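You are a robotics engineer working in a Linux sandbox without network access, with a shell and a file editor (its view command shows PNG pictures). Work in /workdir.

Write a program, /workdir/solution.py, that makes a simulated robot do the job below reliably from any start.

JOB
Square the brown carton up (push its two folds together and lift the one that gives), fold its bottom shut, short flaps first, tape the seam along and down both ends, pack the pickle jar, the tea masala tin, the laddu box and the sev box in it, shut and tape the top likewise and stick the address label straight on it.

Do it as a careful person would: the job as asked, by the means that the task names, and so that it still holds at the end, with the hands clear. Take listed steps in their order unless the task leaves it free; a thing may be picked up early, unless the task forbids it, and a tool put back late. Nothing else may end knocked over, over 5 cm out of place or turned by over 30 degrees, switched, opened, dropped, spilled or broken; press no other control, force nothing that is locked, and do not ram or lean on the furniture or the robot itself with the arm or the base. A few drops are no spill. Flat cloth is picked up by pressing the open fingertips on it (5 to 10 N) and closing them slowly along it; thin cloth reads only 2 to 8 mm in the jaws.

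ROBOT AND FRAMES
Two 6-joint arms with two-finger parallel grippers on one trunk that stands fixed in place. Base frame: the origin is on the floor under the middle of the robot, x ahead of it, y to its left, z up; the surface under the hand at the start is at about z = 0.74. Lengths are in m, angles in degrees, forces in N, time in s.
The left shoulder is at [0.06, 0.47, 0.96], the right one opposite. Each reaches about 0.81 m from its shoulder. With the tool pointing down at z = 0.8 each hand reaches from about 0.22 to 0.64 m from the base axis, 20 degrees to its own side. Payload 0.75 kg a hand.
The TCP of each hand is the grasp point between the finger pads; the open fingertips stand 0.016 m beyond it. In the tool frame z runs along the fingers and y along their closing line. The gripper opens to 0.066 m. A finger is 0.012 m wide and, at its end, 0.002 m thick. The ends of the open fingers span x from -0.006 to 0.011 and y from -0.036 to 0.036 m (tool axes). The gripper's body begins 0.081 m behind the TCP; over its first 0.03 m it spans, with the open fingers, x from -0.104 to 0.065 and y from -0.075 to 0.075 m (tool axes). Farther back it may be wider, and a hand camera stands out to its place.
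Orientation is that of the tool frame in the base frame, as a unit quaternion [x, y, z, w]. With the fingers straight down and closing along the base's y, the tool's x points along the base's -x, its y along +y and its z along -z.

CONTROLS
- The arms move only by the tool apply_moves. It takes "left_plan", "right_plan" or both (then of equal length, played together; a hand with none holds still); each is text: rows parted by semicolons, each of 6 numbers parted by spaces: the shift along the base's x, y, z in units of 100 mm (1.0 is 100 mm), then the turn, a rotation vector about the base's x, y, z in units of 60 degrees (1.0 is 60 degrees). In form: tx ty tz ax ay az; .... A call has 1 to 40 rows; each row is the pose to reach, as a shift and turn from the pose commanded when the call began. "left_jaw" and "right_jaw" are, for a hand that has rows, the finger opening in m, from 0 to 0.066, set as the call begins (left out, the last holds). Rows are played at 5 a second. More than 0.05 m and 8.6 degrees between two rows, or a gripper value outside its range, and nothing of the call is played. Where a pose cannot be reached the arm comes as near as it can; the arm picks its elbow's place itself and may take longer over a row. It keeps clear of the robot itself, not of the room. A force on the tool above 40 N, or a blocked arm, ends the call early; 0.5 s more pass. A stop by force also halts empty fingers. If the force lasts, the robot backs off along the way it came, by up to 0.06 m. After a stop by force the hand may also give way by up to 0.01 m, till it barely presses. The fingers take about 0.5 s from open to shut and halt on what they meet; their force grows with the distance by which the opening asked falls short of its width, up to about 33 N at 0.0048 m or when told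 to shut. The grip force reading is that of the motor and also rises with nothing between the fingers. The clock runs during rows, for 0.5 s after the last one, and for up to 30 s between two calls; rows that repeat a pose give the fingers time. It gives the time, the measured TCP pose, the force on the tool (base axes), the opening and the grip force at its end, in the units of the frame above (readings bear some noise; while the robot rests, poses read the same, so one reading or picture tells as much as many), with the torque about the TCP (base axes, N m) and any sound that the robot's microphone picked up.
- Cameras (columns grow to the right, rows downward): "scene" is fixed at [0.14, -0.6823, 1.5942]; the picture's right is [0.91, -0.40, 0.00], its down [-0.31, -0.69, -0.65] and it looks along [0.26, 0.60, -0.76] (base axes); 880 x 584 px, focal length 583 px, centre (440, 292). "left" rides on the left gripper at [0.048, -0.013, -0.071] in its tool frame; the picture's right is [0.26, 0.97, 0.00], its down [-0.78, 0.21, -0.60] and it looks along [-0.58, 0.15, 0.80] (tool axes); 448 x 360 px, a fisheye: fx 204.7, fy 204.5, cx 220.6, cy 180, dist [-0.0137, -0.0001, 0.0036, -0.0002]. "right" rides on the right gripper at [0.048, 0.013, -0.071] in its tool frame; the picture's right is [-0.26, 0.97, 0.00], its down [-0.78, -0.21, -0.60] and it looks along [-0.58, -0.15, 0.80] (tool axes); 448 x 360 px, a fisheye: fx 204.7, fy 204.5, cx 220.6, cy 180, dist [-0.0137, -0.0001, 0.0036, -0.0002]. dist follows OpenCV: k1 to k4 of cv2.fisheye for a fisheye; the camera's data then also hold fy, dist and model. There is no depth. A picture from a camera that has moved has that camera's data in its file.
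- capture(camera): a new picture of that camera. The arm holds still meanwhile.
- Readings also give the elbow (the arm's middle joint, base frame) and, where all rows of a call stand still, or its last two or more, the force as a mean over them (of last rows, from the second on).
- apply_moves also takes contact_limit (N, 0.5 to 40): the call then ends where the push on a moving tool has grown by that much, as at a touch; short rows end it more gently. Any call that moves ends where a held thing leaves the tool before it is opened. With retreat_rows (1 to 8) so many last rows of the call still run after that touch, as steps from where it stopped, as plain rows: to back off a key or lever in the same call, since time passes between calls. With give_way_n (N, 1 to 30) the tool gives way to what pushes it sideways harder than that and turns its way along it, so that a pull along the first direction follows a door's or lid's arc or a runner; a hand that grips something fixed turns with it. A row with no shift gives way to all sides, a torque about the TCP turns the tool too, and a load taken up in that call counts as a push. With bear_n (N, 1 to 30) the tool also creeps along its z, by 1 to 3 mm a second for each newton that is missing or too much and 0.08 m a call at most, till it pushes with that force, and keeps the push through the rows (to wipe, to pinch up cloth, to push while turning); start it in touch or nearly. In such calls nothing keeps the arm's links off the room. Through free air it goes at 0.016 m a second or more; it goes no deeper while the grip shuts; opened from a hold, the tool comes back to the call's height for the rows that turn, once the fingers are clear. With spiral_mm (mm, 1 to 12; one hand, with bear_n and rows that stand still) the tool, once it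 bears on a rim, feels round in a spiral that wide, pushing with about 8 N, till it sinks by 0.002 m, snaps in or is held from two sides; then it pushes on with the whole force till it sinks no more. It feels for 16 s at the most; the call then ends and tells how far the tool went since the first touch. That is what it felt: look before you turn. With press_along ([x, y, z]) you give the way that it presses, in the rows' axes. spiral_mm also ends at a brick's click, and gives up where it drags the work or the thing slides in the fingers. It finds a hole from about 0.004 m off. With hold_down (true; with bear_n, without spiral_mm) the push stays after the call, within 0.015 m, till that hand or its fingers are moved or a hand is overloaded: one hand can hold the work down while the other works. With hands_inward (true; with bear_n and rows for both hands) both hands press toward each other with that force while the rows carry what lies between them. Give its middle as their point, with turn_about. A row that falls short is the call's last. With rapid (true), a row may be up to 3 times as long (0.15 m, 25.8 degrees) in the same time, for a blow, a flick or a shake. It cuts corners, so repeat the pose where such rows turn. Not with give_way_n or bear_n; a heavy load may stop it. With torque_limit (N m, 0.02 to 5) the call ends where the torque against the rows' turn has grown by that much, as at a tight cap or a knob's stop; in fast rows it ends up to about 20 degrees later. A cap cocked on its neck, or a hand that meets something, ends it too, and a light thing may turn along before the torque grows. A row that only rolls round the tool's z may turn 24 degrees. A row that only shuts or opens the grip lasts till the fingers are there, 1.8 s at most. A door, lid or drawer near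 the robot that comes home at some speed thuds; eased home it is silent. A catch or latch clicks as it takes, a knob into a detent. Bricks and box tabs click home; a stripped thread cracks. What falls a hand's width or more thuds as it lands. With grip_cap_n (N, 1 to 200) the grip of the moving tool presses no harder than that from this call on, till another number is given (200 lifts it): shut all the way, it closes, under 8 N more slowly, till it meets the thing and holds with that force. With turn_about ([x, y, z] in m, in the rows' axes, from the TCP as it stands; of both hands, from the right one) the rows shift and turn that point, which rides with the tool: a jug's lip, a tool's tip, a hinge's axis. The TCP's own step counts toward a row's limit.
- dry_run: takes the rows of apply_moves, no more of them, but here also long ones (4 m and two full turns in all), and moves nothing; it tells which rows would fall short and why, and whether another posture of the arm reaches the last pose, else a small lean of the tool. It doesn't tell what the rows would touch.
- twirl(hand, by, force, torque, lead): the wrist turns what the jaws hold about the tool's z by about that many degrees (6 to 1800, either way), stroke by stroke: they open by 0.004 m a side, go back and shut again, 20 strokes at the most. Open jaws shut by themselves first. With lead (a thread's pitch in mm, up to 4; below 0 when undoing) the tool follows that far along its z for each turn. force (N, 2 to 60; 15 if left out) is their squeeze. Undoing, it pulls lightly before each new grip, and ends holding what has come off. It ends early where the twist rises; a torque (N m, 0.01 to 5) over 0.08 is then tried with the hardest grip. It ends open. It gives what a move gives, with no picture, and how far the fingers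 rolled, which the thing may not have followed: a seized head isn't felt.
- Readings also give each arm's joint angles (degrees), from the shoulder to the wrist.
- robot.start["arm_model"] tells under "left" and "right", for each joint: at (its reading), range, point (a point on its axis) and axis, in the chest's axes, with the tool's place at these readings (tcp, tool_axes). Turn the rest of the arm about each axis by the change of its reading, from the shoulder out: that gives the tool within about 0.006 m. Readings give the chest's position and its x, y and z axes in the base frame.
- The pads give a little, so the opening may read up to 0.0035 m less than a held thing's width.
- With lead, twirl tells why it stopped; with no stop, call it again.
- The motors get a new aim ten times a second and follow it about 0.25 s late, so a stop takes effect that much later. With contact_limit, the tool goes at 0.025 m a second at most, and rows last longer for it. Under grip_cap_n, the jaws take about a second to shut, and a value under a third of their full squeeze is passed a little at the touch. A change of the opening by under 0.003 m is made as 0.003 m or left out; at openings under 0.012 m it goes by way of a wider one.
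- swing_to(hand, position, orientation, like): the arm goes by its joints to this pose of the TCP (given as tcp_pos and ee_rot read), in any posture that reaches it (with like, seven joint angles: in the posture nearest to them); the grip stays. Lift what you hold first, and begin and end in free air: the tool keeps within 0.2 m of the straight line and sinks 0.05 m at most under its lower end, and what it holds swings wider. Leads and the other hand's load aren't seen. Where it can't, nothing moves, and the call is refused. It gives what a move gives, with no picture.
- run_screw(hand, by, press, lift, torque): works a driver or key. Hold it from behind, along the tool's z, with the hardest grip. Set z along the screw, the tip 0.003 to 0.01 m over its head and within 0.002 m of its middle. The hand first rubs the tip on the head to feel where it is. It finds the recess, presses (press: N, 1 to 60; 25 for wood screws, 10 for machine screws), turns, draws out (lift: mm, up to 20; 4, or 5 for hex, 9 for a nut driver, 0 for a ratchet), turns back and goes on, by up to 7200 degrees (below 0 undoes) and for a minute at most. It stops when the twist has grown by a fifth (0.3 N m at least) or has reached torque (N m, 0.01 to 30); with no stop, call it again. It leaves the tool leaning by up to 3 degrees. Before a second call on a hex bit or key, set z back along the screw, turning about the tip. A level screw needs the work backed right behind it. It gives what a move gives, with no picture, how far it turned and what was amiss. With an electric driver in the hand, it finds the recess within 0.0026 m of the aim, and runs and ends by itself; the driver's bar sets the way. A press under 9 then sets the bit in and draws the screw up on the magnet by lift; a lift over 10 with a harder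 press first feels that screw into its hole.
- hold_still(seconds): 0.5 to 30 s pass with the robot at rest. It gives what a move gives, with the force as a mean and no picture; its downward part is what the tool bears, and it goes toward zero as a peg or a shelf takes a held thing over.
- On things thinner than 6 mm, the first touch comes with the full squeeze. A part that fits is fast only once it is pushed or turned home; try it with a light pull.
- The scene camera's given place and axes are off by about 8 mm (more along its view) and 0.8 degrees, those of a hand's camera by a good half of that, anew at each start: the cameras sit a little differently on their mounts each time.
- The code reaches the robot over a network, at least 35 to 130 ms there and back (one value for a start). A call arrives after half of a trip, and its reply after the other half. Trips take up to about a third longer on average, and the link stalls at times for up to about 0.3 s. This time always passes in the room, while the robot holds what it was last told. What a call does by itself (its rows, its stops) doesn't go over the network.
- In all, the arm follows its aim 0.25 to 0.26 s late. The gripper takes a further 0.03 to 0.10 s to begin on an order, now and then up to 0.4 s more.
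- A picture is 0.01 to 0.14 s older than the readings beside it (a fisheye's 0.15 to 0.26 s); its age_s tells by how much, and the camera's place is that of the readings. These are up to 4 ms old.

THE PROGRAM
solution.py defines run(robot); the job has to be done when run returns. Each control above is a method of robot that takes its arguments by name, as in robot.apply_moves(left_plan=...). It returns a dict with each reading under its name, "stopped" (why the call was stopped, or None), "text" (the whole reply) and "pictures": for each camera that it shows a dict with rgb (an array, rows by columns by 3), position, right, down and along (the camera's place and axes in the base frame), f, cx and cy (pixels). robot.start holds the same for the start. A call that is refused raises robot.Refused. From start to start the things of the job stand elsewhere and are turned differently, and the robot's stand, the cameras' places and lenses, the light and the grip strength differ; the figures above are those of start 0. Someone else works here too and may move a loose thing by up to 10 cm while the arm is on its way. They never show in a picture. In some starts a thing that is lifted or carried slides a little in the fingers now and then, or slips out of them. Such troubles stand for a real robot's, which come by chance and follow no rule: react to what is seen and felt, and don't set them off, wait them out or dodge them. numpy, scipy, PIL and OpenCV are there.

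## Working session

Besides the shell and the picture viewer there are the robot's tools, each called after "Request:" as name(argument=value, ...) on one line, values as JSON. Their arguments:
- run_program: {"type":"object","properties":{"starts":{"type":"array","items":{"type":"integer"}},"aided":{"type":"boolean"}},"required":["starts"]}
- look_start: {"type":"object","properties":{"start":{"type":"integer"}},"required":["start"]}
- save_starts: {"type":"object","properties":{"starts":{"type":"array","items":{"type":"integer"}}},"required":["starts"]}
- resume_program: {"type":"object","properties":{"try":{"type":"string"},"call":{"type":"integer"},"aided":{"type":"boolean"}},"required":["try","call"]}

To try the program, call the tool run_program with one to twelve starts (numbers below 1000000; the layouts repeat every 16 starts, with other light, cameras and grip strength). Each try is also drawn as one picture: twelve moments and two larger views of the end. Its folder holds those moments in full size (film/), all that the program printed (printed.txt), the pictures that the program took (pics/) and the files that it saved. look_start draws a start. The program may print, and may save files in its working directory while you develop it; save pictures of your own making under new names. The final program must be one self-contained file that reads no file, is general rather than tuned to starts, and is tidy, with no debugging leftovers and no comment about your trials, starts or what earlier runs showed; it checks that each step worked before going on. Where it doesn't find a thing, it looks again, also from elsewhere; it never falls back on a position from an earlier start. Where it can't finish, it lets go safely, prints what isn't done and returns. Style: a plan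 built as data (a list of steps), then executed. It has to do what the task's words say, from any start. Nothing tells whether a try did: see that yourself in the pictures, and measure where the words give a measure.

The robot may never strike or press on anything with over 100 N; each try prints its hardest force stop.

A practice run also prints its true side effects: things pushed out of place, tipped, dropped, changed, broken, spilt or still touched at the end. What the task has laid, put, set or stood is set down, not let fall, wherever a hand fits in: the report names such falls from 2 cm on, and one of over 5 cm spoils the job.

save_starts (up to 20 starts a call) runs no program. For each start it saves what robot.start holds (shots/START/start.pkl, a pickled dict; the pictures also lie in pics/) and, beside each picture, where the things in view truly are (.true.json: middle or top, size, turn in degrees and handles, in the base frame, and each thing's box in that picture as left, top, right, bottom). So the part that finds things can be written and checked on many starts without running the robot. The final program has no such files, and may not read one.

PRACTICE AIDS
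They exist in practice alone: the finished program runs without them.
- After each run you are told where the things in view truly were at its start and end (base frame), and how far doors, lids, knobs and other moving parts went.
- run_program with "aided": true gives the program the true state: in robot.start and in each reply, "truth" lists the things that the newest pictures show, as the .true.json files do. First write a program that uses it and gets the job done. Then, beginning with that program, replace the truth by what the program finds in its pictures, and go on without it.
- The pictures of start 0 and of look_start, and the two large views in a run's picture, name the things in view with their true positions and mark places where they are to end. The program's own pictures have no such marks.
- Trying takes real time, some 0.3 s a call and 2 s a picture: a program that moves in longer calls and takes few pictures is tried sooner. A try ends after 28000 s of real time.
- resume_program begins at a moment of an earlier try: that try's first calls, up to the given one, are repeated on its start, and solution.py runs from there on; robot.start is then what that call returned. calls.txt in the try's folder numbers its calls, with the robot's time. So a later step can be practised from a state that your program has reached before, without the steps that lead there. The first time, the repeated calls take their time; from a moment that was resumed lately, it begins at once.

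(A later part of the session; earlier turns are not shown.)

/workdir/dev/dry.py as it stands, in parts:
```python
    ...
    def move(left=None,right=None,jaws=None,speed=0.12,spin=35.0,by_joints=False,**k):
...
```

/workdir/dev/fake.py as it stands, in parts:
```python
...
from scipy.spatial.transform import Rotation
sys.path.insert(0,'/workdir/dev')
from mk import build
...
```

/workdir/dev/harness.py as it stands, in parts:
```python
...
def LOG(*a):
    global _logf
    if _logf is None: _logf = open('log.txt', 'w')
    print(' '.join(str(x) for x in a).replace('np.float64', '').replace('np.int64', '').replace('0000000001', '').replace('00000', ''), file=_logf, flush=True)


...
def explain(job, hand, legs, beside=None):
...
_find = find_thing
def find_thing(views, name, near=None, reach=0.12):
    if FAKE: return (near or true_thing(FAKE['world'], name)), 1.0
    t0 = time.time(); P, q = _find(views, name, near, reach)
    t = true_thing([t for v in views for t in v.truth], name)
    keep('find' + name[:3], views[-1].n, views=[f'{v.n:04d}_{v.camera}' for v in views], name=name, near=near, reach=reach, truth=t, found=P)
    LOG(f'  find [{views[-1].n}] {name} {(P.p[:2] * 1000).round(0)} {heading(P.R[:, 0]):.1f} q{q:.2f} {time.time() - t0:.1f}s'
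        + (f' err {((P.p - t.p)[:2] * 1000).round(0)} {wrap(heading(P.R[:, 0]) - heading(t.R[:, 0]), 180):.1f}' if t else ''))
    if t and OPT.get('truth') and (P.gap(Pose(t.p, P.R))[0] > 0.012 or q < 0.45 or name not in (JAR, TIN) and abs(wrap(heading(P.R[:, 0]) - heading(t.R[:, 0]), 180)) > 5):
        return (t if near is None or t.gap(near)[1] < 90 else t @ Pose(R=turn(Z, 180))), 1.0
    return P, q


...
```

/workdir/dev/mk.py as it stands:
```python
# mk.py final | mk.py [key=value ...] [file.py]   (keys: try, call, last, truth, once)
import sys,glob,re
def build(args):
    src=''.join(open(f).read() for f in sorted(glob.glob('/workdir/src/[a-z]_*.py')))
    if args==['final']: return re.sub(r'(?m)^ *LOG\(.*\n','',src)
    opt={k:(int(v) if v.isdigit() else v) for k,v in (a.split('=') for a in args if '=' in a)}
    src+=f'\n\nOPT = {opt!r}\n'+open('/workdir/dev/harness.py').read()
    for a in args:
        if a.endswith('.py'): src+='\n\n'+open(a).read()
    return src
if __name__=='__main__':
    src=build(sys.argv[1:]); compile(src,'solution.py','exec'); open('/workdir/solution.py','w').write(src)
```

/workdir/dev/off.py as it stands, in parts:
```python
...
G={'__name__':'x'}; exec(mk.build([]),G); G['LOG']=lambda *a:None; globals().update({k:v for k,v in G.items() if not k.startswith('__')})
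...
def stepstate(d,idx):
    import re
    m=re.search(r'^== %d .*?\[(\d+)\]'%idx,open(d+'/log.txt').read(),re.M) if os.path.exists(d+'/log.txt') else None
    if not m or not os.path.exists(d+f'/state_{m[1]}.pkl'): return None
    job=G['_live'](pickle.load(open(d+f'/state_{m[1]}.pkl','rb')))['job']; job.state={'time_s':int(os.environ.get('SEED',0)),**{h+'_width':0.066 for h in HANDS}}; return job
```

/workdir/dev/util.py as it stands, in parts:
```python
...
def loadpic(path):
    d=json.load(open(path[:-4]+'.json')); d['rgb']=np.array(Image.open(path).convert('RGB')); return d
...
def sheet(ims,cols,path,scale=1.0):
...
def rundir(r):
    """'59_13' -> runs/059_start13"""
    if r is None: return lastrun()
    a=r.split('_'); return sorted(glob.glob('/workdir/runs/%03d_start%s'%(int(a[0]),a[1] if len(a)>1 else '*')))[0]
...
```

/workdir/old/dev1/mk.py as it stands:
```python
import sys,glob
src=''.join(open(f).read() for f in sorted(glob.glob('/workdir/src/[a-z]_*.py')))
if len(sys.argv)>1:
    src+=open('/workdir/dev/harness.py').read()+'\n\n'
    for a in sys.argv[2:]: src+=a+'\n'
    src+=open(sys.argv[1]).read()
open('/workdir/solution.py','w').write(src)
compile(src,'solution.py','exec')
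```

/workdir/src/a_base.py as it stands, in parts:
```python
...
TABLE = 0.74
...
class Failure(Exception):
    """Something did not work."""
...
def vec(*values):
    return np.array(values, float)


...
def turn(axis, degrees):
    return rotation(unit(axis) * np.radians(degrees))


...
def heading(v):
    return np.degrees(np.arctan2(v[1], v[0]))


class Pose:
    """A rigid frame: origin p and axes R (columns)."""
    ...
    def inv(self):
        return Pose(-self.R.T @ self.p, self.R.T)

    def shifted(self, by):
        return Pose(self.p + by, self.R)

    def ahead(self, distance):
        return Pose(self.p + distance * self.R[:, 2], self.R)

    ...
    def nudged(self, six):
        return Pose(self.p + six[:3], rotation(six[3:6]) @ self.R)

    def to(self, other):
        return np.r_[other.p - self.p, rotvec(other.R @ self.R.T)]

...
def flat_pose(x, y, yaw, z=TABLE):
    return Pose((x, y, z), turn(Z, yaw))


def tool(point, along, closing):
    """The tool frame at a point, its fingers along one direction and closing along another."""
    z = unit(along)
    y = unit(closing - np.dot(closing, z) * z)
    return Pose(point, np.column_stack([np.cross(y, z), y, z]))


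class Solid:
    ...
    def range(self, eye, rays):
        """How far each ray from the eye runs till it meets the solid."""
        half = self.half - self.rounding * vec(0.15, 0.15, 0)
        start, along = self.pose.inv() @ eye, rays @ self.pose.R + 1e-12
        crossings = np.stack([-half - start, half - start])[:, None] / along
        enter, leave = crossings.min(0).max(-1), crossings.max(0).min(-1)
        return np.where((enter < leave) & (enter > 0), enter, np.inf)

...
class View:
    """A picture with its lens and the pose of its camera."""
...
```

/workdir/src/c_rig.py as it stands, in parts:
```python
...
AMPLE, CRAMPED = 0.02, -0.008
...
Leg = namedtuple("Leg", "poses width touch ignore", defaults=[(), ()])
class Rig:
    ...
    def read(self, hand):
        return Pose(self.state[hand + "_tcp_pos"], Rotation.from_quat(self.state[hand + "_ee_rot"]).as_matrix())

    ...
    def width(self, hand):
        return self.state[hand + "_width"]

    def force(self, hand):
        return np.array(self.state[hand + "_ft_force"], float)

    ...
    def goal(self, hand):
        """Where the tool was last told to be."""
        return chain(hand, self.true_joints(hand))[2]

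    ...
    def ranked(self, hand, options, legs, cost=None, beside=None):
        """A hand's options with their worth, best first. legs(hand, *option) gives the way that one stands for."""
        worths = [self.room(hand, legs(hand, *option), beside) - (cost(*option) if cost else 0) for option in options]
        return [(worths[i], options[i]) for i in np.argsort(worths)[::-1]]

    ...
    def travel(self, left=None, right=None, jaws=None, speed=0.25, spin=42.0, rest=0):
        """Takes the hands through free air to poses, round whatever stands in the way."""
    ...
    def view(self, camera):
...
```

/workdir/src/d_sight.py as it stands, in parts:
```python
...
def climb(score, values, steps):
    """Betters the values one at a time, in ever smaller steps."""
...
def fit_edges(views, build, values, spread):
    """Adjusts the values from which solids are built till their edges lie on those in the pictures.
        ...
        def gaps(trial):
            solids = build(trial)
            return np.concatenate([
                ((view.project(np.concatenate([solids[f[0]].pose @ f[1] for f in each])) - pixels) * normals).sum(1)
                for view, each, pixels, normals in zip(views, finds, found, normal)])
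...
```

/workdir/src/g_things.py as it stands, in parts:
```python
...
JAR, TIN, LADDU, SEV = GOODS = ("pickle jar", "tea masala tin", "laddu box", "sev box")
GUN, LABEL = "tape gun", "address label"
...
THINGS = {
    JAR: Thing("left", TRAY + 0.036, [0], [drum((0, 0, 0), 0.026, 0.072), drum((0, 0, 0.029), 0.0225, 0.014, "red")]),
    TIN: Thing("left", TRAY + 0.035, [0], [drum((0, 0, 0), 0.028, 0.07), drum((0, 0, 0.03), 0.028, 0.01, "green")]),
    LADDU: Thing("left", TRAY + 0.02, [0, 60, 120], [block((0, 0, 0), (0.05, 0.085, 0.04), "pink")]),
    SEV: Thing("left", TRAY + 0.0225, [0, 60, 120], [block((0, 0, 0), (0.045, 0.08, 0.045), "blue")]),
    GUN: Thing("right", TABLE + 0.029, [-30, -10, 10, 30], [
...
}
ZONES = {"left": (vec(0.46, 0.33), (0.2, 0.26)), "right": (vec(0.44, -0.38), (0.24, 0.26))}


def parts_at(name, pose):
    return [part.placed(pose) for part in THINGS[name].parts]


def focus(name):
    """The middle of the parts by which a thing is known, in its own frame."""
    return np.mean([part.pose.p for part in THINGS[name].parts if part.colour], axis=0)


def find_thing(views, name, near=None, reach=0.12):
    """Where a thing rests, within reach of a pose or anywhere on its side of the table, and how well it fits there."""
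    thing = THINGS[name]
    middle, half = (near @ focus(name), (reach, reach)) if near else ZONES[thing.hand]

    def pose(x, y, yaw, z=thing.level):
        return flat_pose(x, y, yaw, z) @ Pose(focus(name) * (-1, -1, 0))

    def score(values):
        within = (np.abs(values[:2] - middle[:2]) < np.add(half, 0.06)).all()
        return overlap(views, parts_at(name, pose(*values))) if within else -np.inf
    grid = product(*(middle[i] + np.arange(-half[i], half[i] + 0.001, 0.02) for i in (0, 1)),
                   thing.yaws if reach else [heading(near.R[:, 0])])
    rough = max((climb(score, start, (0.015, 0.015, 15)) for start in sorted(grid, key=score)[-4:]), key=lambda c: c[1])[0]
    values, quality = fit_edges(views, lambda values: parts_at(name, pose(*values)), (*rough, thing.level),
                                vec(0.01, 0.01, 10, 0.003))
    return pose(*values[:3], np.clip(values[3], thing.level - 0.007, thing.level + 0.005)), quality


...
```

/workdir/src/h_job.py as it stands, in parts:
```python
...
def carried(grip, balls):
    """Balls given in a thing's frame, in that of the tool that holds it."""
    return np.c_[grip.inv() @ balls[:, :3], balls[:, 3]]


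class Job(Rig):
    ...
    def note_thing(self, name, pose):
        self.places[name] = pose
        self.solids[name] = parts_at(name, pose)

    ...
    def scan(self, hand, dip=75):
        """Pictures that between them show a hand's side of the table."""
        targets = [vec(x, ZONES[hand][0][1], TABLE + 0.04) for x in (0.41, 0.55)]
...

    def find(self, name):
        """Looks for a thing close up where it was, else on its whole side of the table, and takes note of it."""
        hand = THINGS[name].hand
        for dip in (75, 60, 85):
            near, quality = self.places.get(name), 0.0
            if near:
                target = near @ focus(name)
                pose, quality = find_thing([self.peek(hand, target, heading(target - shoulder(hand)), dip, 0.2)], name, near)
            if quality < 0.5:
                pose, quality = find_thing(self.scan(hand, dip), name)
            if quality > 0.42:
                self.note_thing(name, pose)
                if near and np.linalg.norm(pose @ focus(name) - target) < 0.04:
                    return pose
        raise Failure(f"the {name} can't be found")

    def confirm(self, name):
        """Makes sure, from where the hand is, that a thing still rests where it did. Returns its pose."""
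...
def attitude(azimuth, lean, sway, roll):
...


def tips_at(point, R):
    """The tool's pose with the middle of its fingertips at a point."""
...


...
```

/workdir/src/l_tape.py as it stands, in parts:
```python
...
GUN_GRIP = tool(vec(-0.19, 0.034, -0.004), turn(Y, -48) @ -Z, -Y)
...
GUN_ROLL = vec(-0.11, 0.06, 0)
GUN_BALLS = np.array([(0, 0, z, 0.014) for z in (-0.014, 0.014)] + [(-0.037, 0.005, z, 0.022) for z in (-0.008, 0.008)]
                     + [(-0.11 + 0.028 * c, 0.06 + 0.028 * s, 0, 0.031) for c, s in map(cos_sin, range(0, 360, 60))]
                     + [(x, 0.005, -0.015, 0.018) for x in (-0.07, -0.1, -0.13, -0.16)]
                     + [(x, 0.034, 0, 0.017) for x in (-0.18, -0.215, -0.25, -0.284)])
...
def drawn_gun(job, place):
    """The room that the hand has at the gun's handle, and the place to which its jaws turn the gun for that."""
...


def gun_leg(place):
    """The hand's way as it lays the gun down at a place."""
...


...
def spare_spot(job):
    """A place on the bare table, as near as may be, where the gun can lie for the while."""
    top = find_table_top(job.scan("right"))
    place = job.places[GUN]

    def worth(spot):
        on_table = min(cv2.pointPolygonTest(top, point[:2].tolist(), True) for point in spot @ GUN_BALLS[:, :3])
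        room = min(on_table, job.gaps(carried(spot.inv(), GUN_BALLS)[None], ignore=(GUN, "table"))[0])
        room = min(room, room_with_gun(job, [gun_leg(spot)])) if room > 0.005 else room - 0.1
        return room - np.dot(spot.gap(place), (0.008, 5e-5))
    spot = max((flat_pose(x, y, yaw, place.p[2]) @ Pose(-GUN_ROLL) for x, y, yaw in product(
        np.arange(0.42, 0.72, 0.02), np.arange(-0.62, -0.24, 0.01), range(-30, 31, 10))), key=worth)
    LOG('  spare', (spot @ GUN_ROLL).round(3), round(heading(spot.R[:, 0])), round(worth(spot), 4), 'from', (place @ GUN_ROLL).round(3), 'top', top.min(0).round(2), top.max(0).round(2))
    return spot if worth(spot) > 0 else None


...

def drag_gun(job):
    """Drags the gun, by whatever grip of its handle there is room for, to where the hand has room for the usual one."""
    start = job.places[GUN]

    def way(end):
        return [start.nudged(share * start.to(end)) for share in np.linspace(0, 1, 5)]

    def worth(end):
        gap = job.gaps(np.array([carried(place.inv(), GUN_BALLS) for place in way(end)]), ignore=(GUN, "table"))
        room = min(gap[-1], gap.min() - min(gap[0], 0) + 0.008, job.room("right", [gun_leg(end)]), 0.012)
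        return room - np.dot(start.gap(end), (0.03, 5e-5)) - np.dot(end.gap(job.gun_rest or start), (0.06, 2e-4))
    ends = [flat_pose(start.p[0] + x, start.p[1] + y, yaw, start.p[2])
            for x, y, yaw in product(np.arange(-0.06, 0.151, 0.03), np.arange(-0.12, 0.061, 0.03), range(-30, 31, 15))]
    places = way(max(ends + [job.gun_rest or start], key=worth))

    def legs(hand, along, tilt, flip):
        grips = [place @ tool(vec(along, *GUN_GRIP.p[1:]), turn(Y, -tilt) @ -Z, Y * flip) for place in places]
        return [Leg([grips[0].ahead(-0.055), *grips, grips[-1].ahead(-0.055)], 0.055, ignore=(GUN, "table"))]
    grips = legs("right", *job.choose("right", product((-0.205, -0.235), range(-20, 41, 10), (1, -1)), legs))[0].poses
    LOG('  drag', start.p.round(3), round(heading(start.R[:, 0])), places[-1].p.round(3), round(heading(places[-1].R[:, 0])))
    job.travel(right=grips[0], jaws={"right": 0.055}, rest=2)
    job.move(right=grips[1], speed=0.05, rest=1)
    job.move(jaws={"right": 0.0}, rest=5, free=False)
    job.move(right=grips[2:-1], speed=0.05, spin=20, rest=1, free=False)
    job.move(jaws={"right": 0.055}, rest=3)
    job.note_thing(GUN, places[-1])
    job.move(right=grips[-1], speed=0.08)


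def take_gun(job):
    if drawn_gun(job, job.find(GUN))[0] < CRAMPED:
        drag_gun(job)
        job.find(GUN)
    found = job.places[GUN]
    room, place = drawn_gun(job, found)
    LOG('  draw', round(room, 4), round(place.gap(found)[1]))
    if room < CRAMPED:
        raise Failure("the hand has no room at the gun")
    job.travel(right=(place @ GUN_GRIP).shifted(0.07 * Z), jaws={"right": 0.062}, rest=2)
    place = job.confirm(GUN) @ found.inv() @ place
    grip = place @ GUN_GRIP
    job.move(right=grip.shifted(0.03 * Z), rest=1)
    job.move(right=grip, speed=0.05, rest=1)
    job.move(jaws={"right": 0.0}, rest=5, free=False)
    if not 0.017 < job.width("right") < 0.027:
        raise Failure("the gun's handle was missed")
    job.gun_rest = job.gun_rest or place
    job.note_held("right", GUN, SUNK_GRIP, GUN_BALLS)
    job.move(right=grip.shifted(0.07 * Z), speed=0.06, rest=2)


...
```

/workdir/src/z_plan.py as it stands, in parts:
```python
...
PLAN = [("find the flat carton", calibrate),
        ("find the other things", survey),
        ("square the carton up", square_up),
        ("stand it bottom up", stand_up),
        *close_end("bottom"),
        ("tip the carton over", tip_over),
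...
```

```bash
cd /workdir; cat > /tmp/e.py <<'E'
import sys; sys.path.insert(0,'/workdir/dev'); from ed import sub
s=open('/workdir/src/l_tape.py').read()
a=s.index('def drag_gun(job):'); b=s.index('    job.travel(right=(place @ GUN_GRIP).shifted(0.07 * Z), jaws')
s=s[:a]+'''def lies_at(place, home, distance=0.02, angle=10):
    return np.linalg.norm(place @ GUN_ROLL - home @ GUN_ROLL) < distance and place.gap(home)[1] < angle


def plan_drag(job, to_rest):
    """The places through which the gun is best dragged, toward its rest or to more room, and the grip for that."""
    start, home, roll = job.places[GUN], job.gun_rest or job.places[GUN], Pose(GUN_ROLL)

    def way(end):
        return [(start @ roll).nudged(share * (start @ roll).to(end @ roll)) @ roll.inv() for share in np.linspace(0, 1, 7)]

    def worth(end):
        gap = job.gaps(np.array([carried(place.inv(), GUN_BALLS) for place in way(end)]), ignore=(GUN, "table"))
        if gap.min() < min(gap[0], 0) - 0.006:
            return -np.inf
        room = np.clip(min(gap[-1], job.room("right", [gun_leg(end)])), -0.03, 0.012)
        return room - np.dot(start.gap(end), (0.03, 5e-5)) - np.dot(end.gap(home), (0.06 + to_rest, 2e-4))

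    def legs(hand, places, grip):
        grips = [place @ grip for place in places]
        return [Leg([grips[0].ahead(-0.055), *grips, grips[-1].ahead(-0.055)], 0.046, ignore=(GUN, "table"))]
    grips = [([start], tool(vec(along, 0.034, 0), turn(Y, -tilt) @ -Z, Y * flip))
             for along, tilt, flip in product((-0.21, -0.24, -0.275), range(-50, 41, 10), (1, -1))]
    grips = [grip for room, (_, grip) in job.ranked("right", grips, legs) if room > CRAMPED]
    middle, yaw = start @ GUN_ROLL, heading(start.R[:, 0])
    ends = [flat_pose(middle[0] + x, middle[1] + y, turned, start.p[2]) @ roll.inv() for x, y, turned in product(
        np.arange(-0.18, 0.13, 0.03), np.arange(-0.12, 0.13, 0.03), (yaw, yaw - 40, yaw + 40, -30, -15, 0, 15, 30))]
    ends = [end for end in ends + [home] if not lies_at(end, start, 0.01, 5)]
    for end in sorted(ends, key=worth, reverse=True)[:150] if grips else ():
        room, option = job.ranked("right", [(way(end), grip) for grip in grips[:24]], legs)[0]
        if room > CRAMPED and worth(end) > -np.inf:
            LOG('  drag', middle.round(3), round(yaw), (end @ GUN_ROLL).round(3), round(heading(end.R[:, 0])), round(worth(end), 4), round(room, 4), option[1].p, option[1].R[:, 2].round(2))
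            return option
    raise Failure("the hand has no room to drag the gun")


def drag_gun(job, to_rest):
    """Drags the gun over the table, by whatever grip of its handle there is room for."""
    places, grip = plan_drag(job, to_rest)
    job.travel(right=(places[0] @ grip).ahead(-0.055), jaws={"right": 0.046}, rest=2)
    with suppress(Failure):
        change = job.confirm(GUN) @ places[0].inv()
        places = [change @ place for place in places]
    grips = [place @ grip for place in places]
    job.move(right=grips[0].ahead(-0.035), rest=1)
    job.move(right=grips[0], speed=0.05, rest=1)
    job.move(jaws={"right": 0.0}, rest=5, free=False)
    job.move(right=grips[1:], speed=0.05, spin=20, rest=1, free=False)
    job.move(jaws={"right": 0.046}, rest=3)
    job.note_thing(GUN, places[-1])
    job.move(right=grips[-1].ahead(-0.055), speed=0.08)


def take_gun(job):
    found = job.find(GUN)
    strayed = bool(job.attempt % 3 == 2 and job.gun_rest and not lies_at(found, job.gun_rest))
    for _ in range(4):
        if strayed or drawn_gun(job, found)[0] < CRAMPED:
            drag_gun(job, strayed)
            found, strayed = job.find(GUN), False
    room, place = drawn_gun(job, found)
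    LOG('  draw', round(room, 4), round(place.gap(found)[1]))
    if room < CRAMPED:
        raise Failure("the hand has no room at the gun")
'''+s[b:]
open('/workdir/src/l_tape.py','w').write(s)
sub('l_tape.py','''        place = job.places[GUN]
        if np.linalg.norm(place @ GUN_ROLL - home @ GUN_ROLL) < 0.02 and place.gap(home)[1] < 10:
''','''        if lies_at(job.places[GUN], home):
''')
sub('g_things.py','''def find_thing(views, name, near=None, reach=0.12):
    """Where a thing rests, within reach of a pose or anywhere on its side of the table, and how well it fits there."""
    thing = THINGS[name]
    middle, half = (near @ focus(name), (reach, reach)) if near else ZONES[thing.hand]
''','''def find_thing(views, name, near=None, reach=0.12, astray=False):
    """Where a thing rests, within reach of a pose or anywhere on its side of the table, and how well it fits there.

    One that has gone astray may lie farther out, and any way round."""
    thing = THINGS[name]
    middle, half = (near @ focus(name), (reach, reach)) if near else ZONES[thing.hand]
    half = np.add(half, 0.12 * astray)
    yaws = list(range(0, 360, 24) if astray else thing.yaws if reach else []) + ([heading(near.R[:, 0])] if near else [])
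''')
sub('g_things.py','''    grid = product(*(middle[i] + np.arange(-half[i], half[i] + 0.001, 0.02) for i in (0, 1)),
                   thing.yaws if reach else [heading(near.R[:, 0])])
''','''    grid = product(*(middle[i] + np.arange(-half[i], half[i] + 0.001, 0.02) for i in (0, 1)), yaws)
''')
E
python3 /tmp/e.py; cd dev; cat > /tmp/t.py <<'E'
from off import *
import time
G['LOG']=lambda *a:print(*a) if 'drag' in a[0] else None
def trial(run,idx,x,y,yaw,rest=None):
    job=stepstate(rundir(run),idx)
    job.gun_rest=job.places[GUN] if job.gun_rest is None else job.gun_rest
    job.note_thing(GUN,flat_pose(x,y,yaw,job.places[GUN].p[2])@Pose(-vec(-0.143,0.05,0)))
    print(run,x,y,yaw,'rest',(job.gun_rest@GUN_ROLL).round(3))
    for k in range(5):
        r=drawn_gun(job,job.places[GUN])[0]
        if r>=CRAMPED: print('  ok',k,round(r,4)); return
        t=time.time()
        try: places,grip=plan_drag(job,False)
        except Failure as f: print('  FAIL',f); return
        print('   t',round(time.time()-t,1))
        job.note_thing(GUN,places[-1])
    print('  no end')
trial('93_213',25,0.453,-0.353,9)
trial('93_213',25,0.453,-0.353,-10)
trial('94_210',8,0.77,-0.26,150)
trial('94_210',8,0.66,-0.3,90)
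trial('94_210',8,0.66,-0.3,-90)
d='/workdir/runs/097_start306/pics/'
views=[View(loadpic(d+f'{n}_right.png')) for n in (266,268)]
for v in views: v.hidden=np.zeros(v.rgb.shape[:2],bool) if not hasattr(v,'hidden') else v.hidden
t=time.time(); p,q=find_thing(views,GUN,astray=True); print(p@vec(-0.143,0.05,0),heading(p.R[:,0]),q,time.time()-t)
sheet([d+f'{n}_right.png' for n in (266,268,273,275)],4,'/tmp/a.png')
E
PYTHONPATH=/workdir/dev:$PYTHONPATH python3 /tmp/t.py
```

```text
93_213 0.453 -0.353 9 rest [ 0.681 -0.37   0.768]
  FAIL the hand has no room to drag the gun
93_213 0.453 -0.353 -10 rest [ 0.681 -0.37   0.768]
  ok 0 0.0059
94_210 0.77 -0.26 150 rest [ 0.663 -0.399  0.772]
  FAIL the hand has no room to drag the gun
94_210 0.66 -0.3 90 rest [ 0.663 -0.399  0.772]
  ok 0 -0.0062
94_210 0.66 -0.3 -90 rest [ 0.663 -0.399  0.772]
  FAIL the hand has no room to drag the gun
Traceback (most recent call last):
  File "/tmp/t.py", line 26, in <module>
    t=time.time(); p,q=find_thing(views,GUN,astray=True); print(p@vec(-0.143,0.05,0),heading(p.R[:,0]),q,time.time()-t)
                       ~~~~~~~~~~^^^^^^^^^^^^^^^^^^^^^^^
TypeError: find_thing() got an unexpected keyword argument 'astray'
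```

View /tmp/a.png

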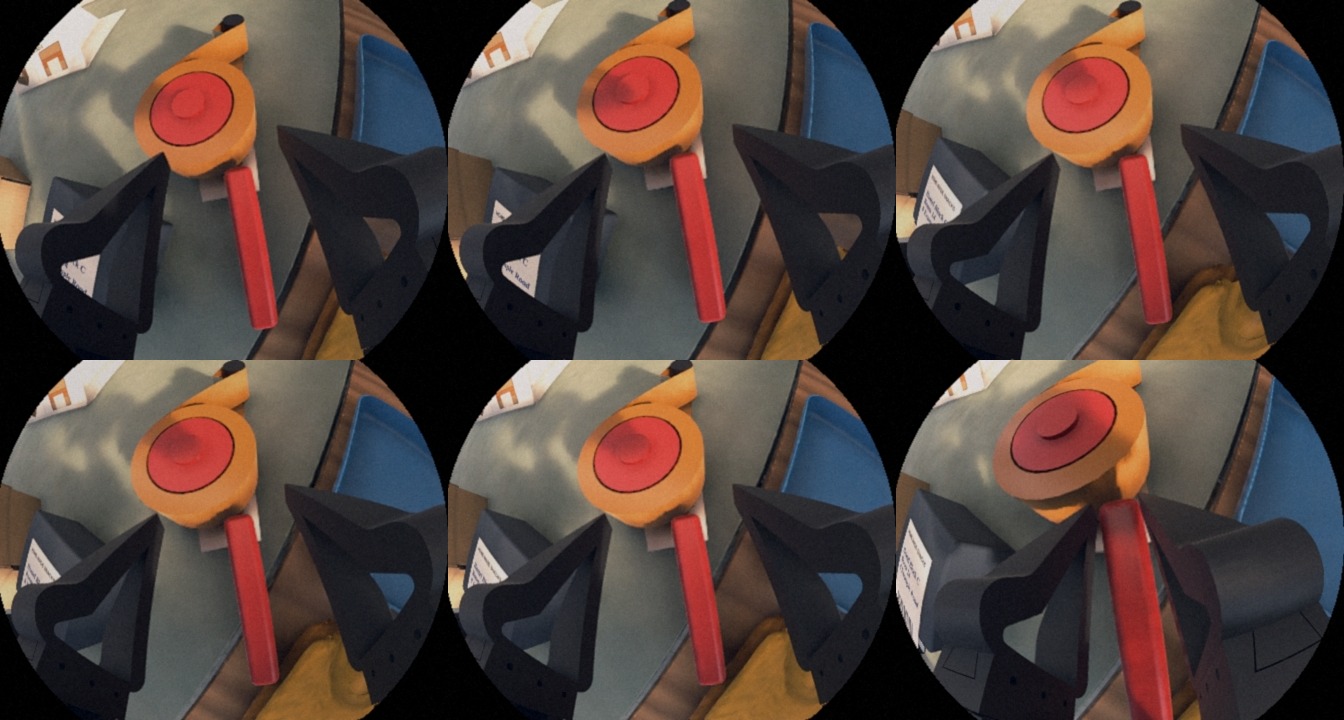

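```bash
cd /workdir/dev; grep -n "find_thing" harness.py; grep -n "def explain" -A16 harness.py; cat > /tmp/t.py <<'E'
from off import *
import time
def trial(run,idx,x,y,yaw):
    job=stepstate(rundir(run),idx)
    job.note_thing(GUN,flat_pose(x,y,yaw,job.places[GUN].p[2])@Pose(-vec(-0.143,0.05,0)))
    start=job.places[GUN]
    def legs(hand, along,tilt,flip):
        g=start@tool(vec(along, 0.034, 0), turn(Y, -tilt) @ -Z, Y * flip)
        return [Leg([g.ahead(-0.055), g], 0.046, ignore=(GUN, "table"))]
    print(run,x,y,yaw, 'handle',(start@vec(-0.21,0.034,0)).round(3),(start@vec(-0.275,0.034,0)).round(3))
    for w,o in job.ranked('right',list(product((-0.21, -0.24, -0.275), range(-70, 41, 10), (1, -1))),legs)[:4]:
        print('   ',round(w,4),o,explain(job,'right',legs('right',*o)))
trial('93_213',25,0.453,-0.353,9)
trial('94_210',8,0.77,-0.26,150)
trial('94_210',8,0.66,-0.3,-90)
E
PYTHONPATH=/workdir/dev:$PYTHONPATH python3 /tmp/t.py
```

```text
162:_find = find_thing
165:def find_thing(views, name, near=None, reach=0.12):
111:def explain(job, hand, legs, beside=None):
112-    out = []
113-    for k, leg in enumerate(legs):
114-        angles, slack = job.ease(hand, leg.poses)
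115-        spare = [joints_for(hand, p)[1] for p in leg.poses]
116-        out.append((slack, f'L{k} reach@{np.argmin(spare)}' if abs(min(spare) - 0.004 - slack) < 1e-9 else f'L{k} joints {angles.min(0).round()}..{angles.max(0).round()}'))
117-        balls = job.balls(hand, angles, leg.width)
118-        for name, solids in job.solids.items():
119-            if name in leg.ignore: continue
120-            f = balls.shape[1] - BEHIND_FINGERS if name in leg.touch else 0
121-            for s in solids:
122-                d = s.distance(balls[:, f:, :3]) - balls[:, f:, 3]; i, j = np.unravel_index(d.argmin(), d.shape)
123-                out.append((d.min(), f'L{k}@{i} ball{j + f} {name}'))
124-        if beside is not None: out.append((apart(balls[:, None], beside).min() - 0.012, f'L{k} other arm'))
125-    d, text = min(out)
126-    return f'<{d * 1000:.0f} {text}>' if d < 0.006 else ''
127-
93_213 0.453 -0.353 9 handle [ 0.389 -0.379  0.768] [ 0.325 -0.389  0.768]
    -0.0113 (-0.275, 0, 1) <-11 L0@1 ball3 address label>
    -0.0122 (-0.275, -10, 1) <-12 L0@1 ball3 address label>
    -0.015 (-0.275, 0, -1) <-11 L0@1 ball16 address label>
    -0.0174 (-0.24, 10, 1) <-17 L0@1 ball2 address label>
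94_210 0.77 -0.26 150 handle [ 0.836 -0.28   0.772] [ 0.892 -0.312  0.772]
    -0.1508 (-0.21, -70, -1) <-55 L0@0 ball29 leaflet>
    -0.1508 (-0.21, -70, 1) <-55 L0@0 ball28 leaflet>
    -0.1531 (-0.21, -60, -1) <-53 L0 joints [ 24.  84.  11. -58.  55.  77.]..[ 27.  86.  11. -58.  59.  77.]>
    -0.1531 (-0.21, -60, 1) <-53 L0 joints [  24.   84.   11.  -58.   55. -103.]..[  27.   86.   11.  -58.   59. -103.]>
94_210 0.66 -0.3 -90 handle [ 0.644 -0.233  0.772] [ 0.644 -0.168  0.772]
    -0.1068 (-0.21, -40, -1) <-28 L0@1 ball0 leaflet>
    -0.1068 (-0.21, -40, 1) <-31 L0@1 ball9 leaflet>
    -0.1087 (-0.21, -30, 1) <-30 L0@1 ball9 leaflet>
    -0.1087 (-0.21, -30, -1) <-27 L0@1 ball1 leaflet>
```

```bash
cd /workdir/dev; sed -i 's/^def find_thing(views, name, near=None, reach=0.12):/def find_thing(views, name, near=None, reach=0.12, astray=False):/' harness.py; sed -n 160,175p harness.py; cat > /tmp/exp1.py <<'E'
def knob_test(job, press, close, dx, dyaw):
    place = job.find(GUN)
    def pose(place, z, yaw=0):
        return tips_at(place @ GUN_ROLL + z * Z, attitude(180 + yaw, 0, 0, 0))
    job.travel(right=pose(place, 0.08), jaws={"right": 0.052}, rest=2)
    with suppress(Failure):
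        place = job.confirm(GUN)
    job.move(right=pose(place, 0.045), rest=1)
    job.move(right=pose(place, 0.0245 - press), speed=0.03, rest=2, free=False)
    job.view("right")
    if close:
        job.move(jaws={"right": 0.0}, rest=5, free=False)
    job.view("right")
    print('width', job.width("right"), 'tip height', (job.pose("right").ahead(0.016).p[2] - TABLE).round(4), job.force("right"))
    job.move(right=pose(place.shifted(vec(dx, 0, 0)), 0.0245 - press, dyaw), speed=0.04, spin=20, rest=2, free=False)
    job.view("right")
    print('width', job.width("right"), job.force("right"))
    job.move(jaws={"right": 0.052}, rest=3)
    job.move(right=job.goal("right").shifted(0.07 * Z))
    end = job.find(GUN)
    print('moved', (end @ GUN_ROLL - place @ GUN_ROLL).round(3), round(heading(end.R[:, 0]) - heading(place.R[:, 0])), 'asked', dx, dyaw)
PLAN[2:] = [("knob", knob_test, 0.002, True, 0.04, -15), ("press", knob_test, 0.01, False, -0.04, 15), ("press", knob_test, 0.018, False, 0.04, -15)]
E
python3 - <<'E'
s=open('/workdir/dev/harness.py').read()
s=s.replace("_find(views, name, near, reach)","_find(views, name, near, reach, astray)")
open('/workdir/dev/harness.py','w').write(s)
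E
cd /workdir; python3 dev/mk.py once=1 /tmp/exp1.py; grep -n "_find(" dev/harness.py
```

```text
_find = find_thing


def find_thing(views, name, near=None, reach=0.12, astray=False):
    if FAKE: return (near or true_thing(FAKE['world'], name)), 1.0
    t0 = time.time(); P, q = _find(views, name, near, reach)
    t = true_thing([t for v in views for t in v.truth], name)
    keep('find' + name[:3], views[-1].n, views=[f'{v.n:04d}_{v.camera}' for v in views], name=name, near=near, reach=reach, truth=t, found=P)
    LOG(f'  find [{views[-1].n}] {name} {(P.p[:2] * 1000).round(0)} {heading(P.R[:, 0]):.1f} q{q:.2f} {time.time() - t0:.1f}s'
        + (f' err {((P.p - t.p)[:2] * 1000).round(0)} {wrap(heading(P.R[:, 0]) - heading(t.R[:, 0]), 180):.1f}' if t else ''))
    if t and OPT.get('truth') and (P.gap(Pose(t.p, P.R))[0] > 0.012 or q < 0.45 or name not in (JAR, TIN) and abs(wrap(heading(P.R[:, 0]) - heading(t.R[:, 0]), 180)) > 5):
        return (t if near is None or t.gap(near)[1] < 90 else t @ Pose(R=turn(Z, 180))), 1.0
    return P, q

167:    t0 = time.time(); P, q = _find(views, name, near, reach, astray)
```

Request:
run_program(starts=[5], aided=true)

```text
start 5: the program ran to its end; ended at 141 s after 85 calls; force stops 0; side effects: tape gun was pushed out of place; picture: runs/098_start5/film.png
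truly, at the start (base frame, m): pickle jar middle [0.531, 0.226, 0.78], turned 168.0 degrees; brown carton inside top [0.364, 0.035, 0.813], turned -87.0 degrees; tea masala tin middle [0.441, 0.259, 0.779], turned 154.0 degrees; laddu box middle [0.567, 0.322, 0.764], turned 163.0 degrees; sev box middle [0.477, 0.356, 0.766], turned 163.0 degrees; address label middle [0.383, -0.459, 0.815], turned -84.0 degrees; brown carton back bottom flap middle [0.33, -0.107, 0.751], turned to 0.0 degrees (shut 90.0, open 0.0); brown carton front bottom flap middle [0.323, 0.033, 0.742], turned to 0.0 degrees (shut 90.0, open 0.0); brown carton left bottom flap middle [0.325, 0.068, 0.748], turned to 0.0 degrees (shut 90.0, open 0.0); brown carton right bottom flap middle [0.336, -0.142, 0.744], turned to -0.0 degrees (shut 90.0, open 0.0); brown carton back wall middle [0.414, -0.102, 0.751], turned to 178.0 degrees (shut 90.0, open 0.0); brown carton left wall middle [0.404, 0.072, 0.748], turned to 2.0 degrees (shut 90.0, open 0.0); yellow tray middle [0.505, 0.294, 0.746], turned 160.0 degrees; brown carton right wall middle [0.416, -0.138, 0.744], turned to 2.0 degrees (shut 90.0, open 0.0); brown carton left top flap middle [0.484, 0.077, 0.748], turned to 0.0 degrees (shut 90.0, open 0.0); brown carton back top flap middle [0.498, -0.098, 0.751], turned to 0.0 degrees (shut 90.0, open 0.0)
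truly, at the end (base frame, m): brown carton middle [0.406, 0.037, 0.742], turned -87.0 degrees; pickle jar middle [0.531, 0.226, 0.78], turned 168.0 degrees; brown carton inside top [0.364, 0.035, 0.813], turned -87.0 degrees; tea masala tin middle [0.441, 0.259, 0.779], turned 154.0 degrees; laddu box middle [0.567, 0.322, 0.764], turned 163.0 degrees; sev box middle [0.477, 0.356, 0.766], turned 163.0 degrees; address label middle [0.383, -0.459, 0.815], turned -84.0 degrees; red tape gun middle [0.517, -0.266, 0.769], turned -19.0 degrees; brown carton right top flap middle [0.496, -0.133, 0.744], turned to -0.0 degrees (shut 90.0, open 0.0); label feeder middle [0.409, -0.456, 0.777], turned -84.0 degrees; brown carton right wall middle [0.416, -0.138, 0.744], turned to 2.0 degrees (shut 90.0, open 0.0); brown carton back top flap middle [0.498, -0.098, 0.751], turned to 0.0 degrees (shut 90.0, open 0.0); brown carton back wall middle [0.414, -0.102, 0.751], turned to 178.0 degrees (shut 90.0, open 0.0); brown carton right bottom flap middle [0.336, -0.142, 0.744], turned to -0.0 degrees (shut 90.0, open 0.0); yellow tray middle [0.505, 0.294, 0.746], turned 160.0 degrees; brown carton back bottom flap middle [0.33, -0.107, 0.751], turned to 0.0 degrees (shut 90.0, open 0.0)
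truly, parts that move: brown carton back bottom flap turns from 90 (shut) to 0 (open) degrees: 0 at the start, 0 to 0 on the way, 0 at the end; brown carton front bottom flap turns from 90 (shut) to 0 (open) degrees: 0 at the start, 0 to 0 on the way, 0 at the end; brown carton left bottom flap turns from 90 (shut) to 0 (open) degrees: 0 at the start, 0 to 0 on the way, 0 at the end; brown carton right bottom flap turns from 90 (shut) to 0 (open) degrees: -0 at the start, -0 to -0 on the way, -0 at the end; brown carton back wall turns from 90 (shut) to 0 (open) degrees: 178 at the start, 178 to 178 on the way, 178 at the end; brown carton left wall turns from 90 (shut) to 0 (open) degrees: 2 at the start, 2 to 2 on the way, 2 at the end; brown carton right wall turns from 90 (shut) to 0 (open) degrees: 2 at the start, 2 to 2 on the way, 2 at the end; brown carton left top flap turns from 90 (shut) to 0 (open) degrees: 0 at the start, 0 to 0 on the way, 0 at the end
width 0.0274 tip height 0.0527 [-0.1 -0.4  9.4]
width 0.0274 [-6.8 -1.1  1.7]
moved [ 0.041 -0.    -0.002] -16 asked 0.04 -15
width 0.052 tip height 0.0523 [-5.3  0.2 20.3]
width 0.0522 [5.8 0.9 2.1]
moved [-0.009  0.    -0.001] 1 asked -0.04 15
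width 0.0524 tip height 0.0525 [-11.3  -3.8  18.5]
width 0.0522 [-8.7 -0.9 16.1]
moved [ 0.035  0.007 -0.001] 2 asked 0.04 -15
```

```bash
cd /workdir; cat > /tmp/e.py <<'E'
import sys; sys.path.insert(0,'/workdir/dev'); from ed import sub
s=open('/workdir/src/l_tape.py').read()
a=s.index('def plan_drag(job, to_rest):'); b=s.index('def take_gun(job):')
s=s[:a]+'''def plan_drag(job, to_rest):
    """The places through which the gun is best dragged, toward its rest or to more room, and the grip of its knob for that."""
    start, home, roll = job.places[GUN], job.gun_rest or job.places[GUN], Pose(GUN_ROLL)
    middle, yaw = start @ GUN_ROLL, heading(start.R[:, 0])

    def way(end):
        return [(start @ roll).nudged(share * (start @ roll).to(end @ roll)) @ roll.inv() for share in np.linspace(0, 1, 9)]

    def worth(end):
        gap = job.gaps(np.array([carried(place.inv(), GUN_BALLS) for place in way(end)]), ignore=(GUN, "table"))
        if gap.min() < min(gap[0], 0) - 0.006:
            return -np.inf
        room = np.clip(min(gap[-1], job.room("right", [gun_leg(end)])), -0.03, 0.012)
        costs = [np.dot((end @ roll).gap(place @ roll), rates) for place, rates in ((start, (0.03, 5e-5)), (home, (0.06, 2e-4)))]
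        return room - costs[0] - costs[1] * (1 + 10 * to_rest)

    def legs(hand, places, lean, grip):
        grips = [place @ grip for place in places]
        return [Leg([grips[0].ahead(-0.05), *grips, grips[-1].ahead(-0.05)], 0.052, ignore=(GUN, "table", "leaflet"))]

    def cost(places, lean, grip):
        return 2e-4 * lean
    knob = middle * (1, 1, 0) + (TABLE + 0.0515) * Z
    grips = [([start], lean, start.inv() @ tips_at(knob + 1e-4 * lean * Z, attitude(azimuth, lean, 0, spin)))
             for azimuth, lean, spin in product(range(0, 360, 30), (0, 15, 30, 45), (0, 180)) if lean or spin]
    grips = [option[1:] for room, option in job.ranked("right", grips, legs, cost) if room > 2 * CRAMPED][:20]
    ends = [flat_pose(middle[0] + x, middle[1] + y, turned, start.p[2]) @ roll.inv() for x, y, turned in product(
        np.arange(-0.18, 0.13, 0.03), np.arange(-0.12, 0.13, 0.03), (yaw, yaw - 40, yaw + 40, -30, -15, 0, 15, 30))]
    ends = [end for end in ends + [home] if not lies_at(end, start, 0.01, 5)]
    for end in sorted(ends, key=worth, reverse=True)[:200] if grips else ():
        room, (places, lean, grip) = job.ranked("right", [(way(end), *option) for option in grips], legs, cost)[0]
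        if room + cost(places, lean, grip) > CRAMPED and worth(end) > -np.inf:
            LOG('  drag', middle.round(3), round(yaw), (end @ GUN_ROLL).round(3), round(heading(end.R[:, 0])), round(worth(end), 4), round(room, 4), lean)
            return places, grip
    raise Failure("the hand has no room to drag the gun")


def drag_gun(job, to_rest):
    """Drags the gun over the table by the knob on its roll."""
    places, grip = plan_drag(job, to_rest)
    job.travel(right=(places[0] @ grip).ahead(-0.05), jaws={"right": 0.052}, rest=2)
    with suppress(Failure):
        shift = (job.confirm(GUN) @ GUN_ROLL - places[0] @ GUN_ROLL) * (1, 1, 0)
        places = [place.shifted(shift) for place in places]
    grips = [place @ grip for place in places]
    job.move(right=grips[0].ahead(-0.022), rest=1)
    job.move(right=grips[0], speed=0.03, rest=2, free=False)
    job.move(jaws={"right": 0.0}, rest=5, free=False)
    if job.width("right") > 0.015:
        with suppress(Slipped):
            job.move(right=grips[1:], speed=0.05, spin=25, rest=1, free=False)
        job.note_thing(GUN, job.goal("right") @ grip.inv())
    job.move(jaws={"right": 0.052}, rest=3)
    job.move(right=job.goal("right").ahead(-0.05), speed=0.08)


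'''+s[b:]
open('/workdir/src/l_tape.py','w').write(s)
sub('h_job.py','''pose, quality = find_thing(self.scan(hand, dip), name)''','''pose, quality = find_thing(self.scan(hand, dip), name, astray=self.attempt > 0)''')
E
python3 /tmp/e.py; cd dev; cat > /tmp/t.py <<'E'
from off import *
import time
G['LOG']=lambda *a:print(*a) if 'drag' in a[0] else None
def trial(run,idx,x,y,yaw,rest=None):
    job=stepstate(rundir(run),idx)
    job.gun_rest=job.places[GUN] if job.gun_rest is None else job.gun_rest
    job.note_thing(GUN,flat_pose(x,y,yaw,job.places[GUN].p[2])@Pose(-vec(-0.143,0.05,0)))
    print(run,x,y,yaw,'rest',(job.gun_rest@GUN_ROLL).round(3))
    for k in range(5):
        r=drawn_gun(job,job.places[GUN])[0]
        if r>=CRAMPED: print('  ok',k,round(r,4)); return
        t=time.time()
        try: places,grip=plan_drag(job,False)
        except Failure as f: print('  FAIL',f); return
        print('   t',round(time.time()-t,1))
        job.note_thing(GUN,places[-1])
    print('  no end')
trial('93_213',25,0.453,-0.353,9)
trial('94_210',8,0.77,-0.26,150)
trial('94_210',8,0.66,-0.3,-90)
trial('94_210',8,0.6,-0.25,180)
d='/workdir/runs/097_start306/pics/'
views=[View(loadpic(d+f'{n}_right.png')) for n in (266,268)]
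t=time.time(); p,q=G['_find'](views,GUN,astray=True); print(p@vec(-0.143,0.05,0),heading(p.R[:,0]),q,time.time()-t)
sheet([d+f'{n}_right.png' for n in (266,268,273,275)],4,'/tmp/a.png')
E
PYTHONPATH=/workdir/dev:$PYTHONPATH python3 /tmp/t.py
```

```text
93_213 0.453 -0.353 9 rest [ 0.681 -0.37   0.768]
  drag [ 0.484 -0.338  0.768] 9 [ 0.681 -0.37   0.768] -23 0.0044 0.0122 15
   t 1.5
  ok 1 0.018
94_210 0.77 -0.26 150 rest [ 0.663 -0.399  0.772]
  drag [ 0.736 -0.252  0.772] 150 [ 0.676 -0.372  0.772] 110 -0.0539 0.0056 45
   t 1.4
  drag [ 0.676 -0.372  0.772] 110 [ 0.663 -0.399  0.772] 30 0.0071 0.0124 30
   t 1.7
  ok 2 0.0161
94_210 0.66 -0.3 -90 rest [ 0.663 -0.399  0.772]
  drag [ 0.67  -0.333  0.772] -90 [ 0.67  -0.453  0.772] 15 -0.0113 -0.0008 30
   t 2.2
  ok 1 0.0142
94_210 0.6 -0.25 180 rest [ 0.663 -0.399  0.772]
  drag [ 0.567 -0.26   0.772] 180 [ 0.663 -0.399  0.772] 30 -0.0006 0.0116 15
   t 1.5
  ok 1 0.0161
[ 0.4986 -0.6929  0.774 ] 104.46835053758514 0.15079365079365079 7.289157152175903
```

View /tmp/a.png

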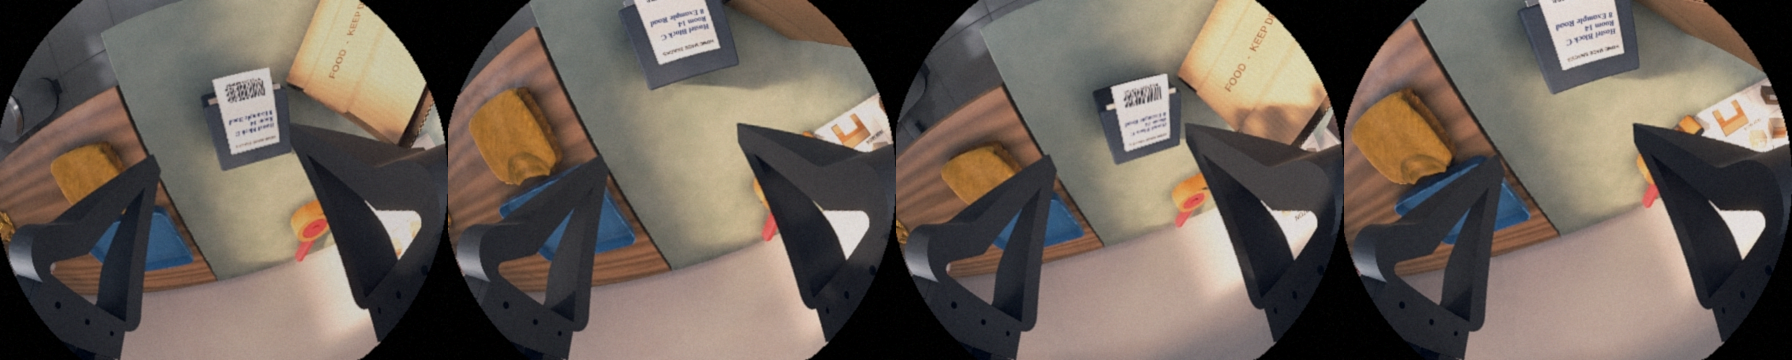

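```bash
cd /workdir; cat > /tmp/e.py <<'E'
import sys; sys.path.insert(0,'/workdir/dev'); from ed import sub
sub('g_things.py','''    middle, half = (near @ focus(name), (reach, reach)) if near else ZONES[thing.hand]
    half = np.add(half, 0.12 * astray)
''','''    middle, half = (near @ focus(name), (reach, reach)) if near else (WIDER_ZONES if astray else ZONES)[thing.hand]
''')
sub('g_things.py','''(0.24, 0.26))}
''','''(0.24, 0.26))}
WIDER_ZONES = {"left": (vec(0.5, 0.25), (0.28, 0.34)), "right": (vec(0.54, -0.28), (0.3, 0.28))}
''')
sub('g_things.py','''    rough = max((climb(score, start, (0.015, 0.015, 15)) for start in sorted(grid, key=score)[-4:]), key=lambda c: c[1])[0]
    values, quality = fit_edges(views, lambda values: parts_at(name, pose(*values)), (*rough, thing.level),
                                vec(0.01, 0.01, 10, 0.003))
''','''    starts, fits = sorted(grid, key=score), []
    for _ in range(3 if astray else 1):
        rough = max((climb(score, start, (0.015, 0.015, 15)) for start in starts[-4:]), key=lambda c: c[1])[0]
        fits.append(fit_edges(views, lambda values: parts_at(name, pose(*values)), (*rough, thing.level),
                              vec(0.01, 0.01, 10, 0.003)))
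        starts = [start for start in starts if np.linalg.norm(start[:2] - rough[:2]) > 0.12]
    values, quality = max(fits, key=lambda fit: fit[1])
''')
sub('h_job.py','''                pose, quality = find_thing(self.scan(hand, dip), name, astray=self.attempt > 0)
''','''                pose, quality = find_thing(self.scan(hand, dip), name, astray=dip != 75)
            if quality < 0.5:
                pose, quality = max((pose, quality), find_thing([self.view("scene")], name, astray=True), key=lambda f: f[1])
''')
E
python3 /tmp/e.py; cd dev; cat > /tmp/t.py <<'E'
from off import *
import time
def show(tag,views,name=GUN):
    t=time.time(); p,q=G['_find'](views,name,astray=True); print(tag,name,(p@vec(-0.143,0.05,0) if name==GUN else p.p).round(3),round(heading(p.R[:,0])),round(q,2),round(time.time()-t,1))
d='/workdir/runs/097_start306/pics/'
for ns in ((266,268),(273,275)):
    show(ns,[View(loadpic(d+f'{n}_right.png')) for n in ns])
for s,f in ((306,'11_536s'),(309,'11_994s'),(309,'00_0s'),(306,'00_0s')):
    pic=loadpic(f'/workdir/runs/097_start{s}/pics/000_scene.png'); im=np.array(Image.open(f'/workdir/runs/097_start{s}/film/{f}.png').convert('RGB')); print(im.shape,pic['rgb'].shape)
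    if im.shape==pic['rgb'].shape: pic['rgb']=im
    show((s,f),[View(pic)])
for s in range(300,312):
    v=View(loadpic(f'/workdir/runs/097_start{s}/pics/000_scene.png'))
    show(s,[v])
show(s,[v],JAR); show(s,[v],SEV); show(s,[v],LABEL)
E
PYTHONPATH=/workdir/dev:$PYTHONPATH python3 /tmp/t.py
```

```text
(266, 268) tape gun [ 0.226 -0.151  0.769] 96 0.0 4.8
(273, 275) tape gun [ 0.827 -0.205  0.772] 166 0.54 5.0
(400, 640, 3) (584, 880, 3)
(306, '11_536s') tape gun [ 0.444 -0.183  0.774] -5 0.76 4.0
(400, 640, 3) (584, 880, 3)
(309, '11_994s') tape gun [ 0.452 -0.303  0.774] -8 0.85 4.2
(400, 640, 3) (584, 880, 3)
(309, '00_0s') tape gun [ 0.452 -0.303  0.774] -8 0.85 4.2
(400, 640, 3) (584, 880, 3)
(306, '00_0s') tape gun [ 0.444 -0.183  0.774] -5 0.76 4.0
300 tape gun [ 0.436 -0.173  0.769] 1 0.84 4.1
301 tape gun [ 0.416 -0.354  0.77 ] -5 0.6 4.0
302 tape gun [ 0.523 -0.246  0.766] 6 0.79 4.1
303 tape gun [ 0.443 -0.326  0.771] 2 0.23 4.1
304 tape gun [ 0.514 -0.331  0.762] 1 0.78 4.1
305 tape gun [ 0.437 -0.305  0.762] -7 0.7 4.1
306 tape gun [ 0.444 -0.183  0.774] -5 0.76 4.0
307 tape gun [ 0.483 -0.362  0.762] -1 0.77 4.1
308 tape gun [ 0.446 -0.222  0.766] -3 0.79 4.1
309 tape gun [ 0.452 -0.303  0.774] -8 0.85 4.2
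310 tape gun [ 0.515 -0.286  0.772] -3 0.73 4.1
311 tape gun [ 0.418 -0.28   0.762] 4 0.86 4.1
311 pickle jar [0.411 0.302 0.78 ] 126 0.86 2.4
311 sev box [0.353 0.434 0.767] -13 0.5 2.2
311 address label [ 0.405 -0.443  0.808] 5 0.88 3.3
```

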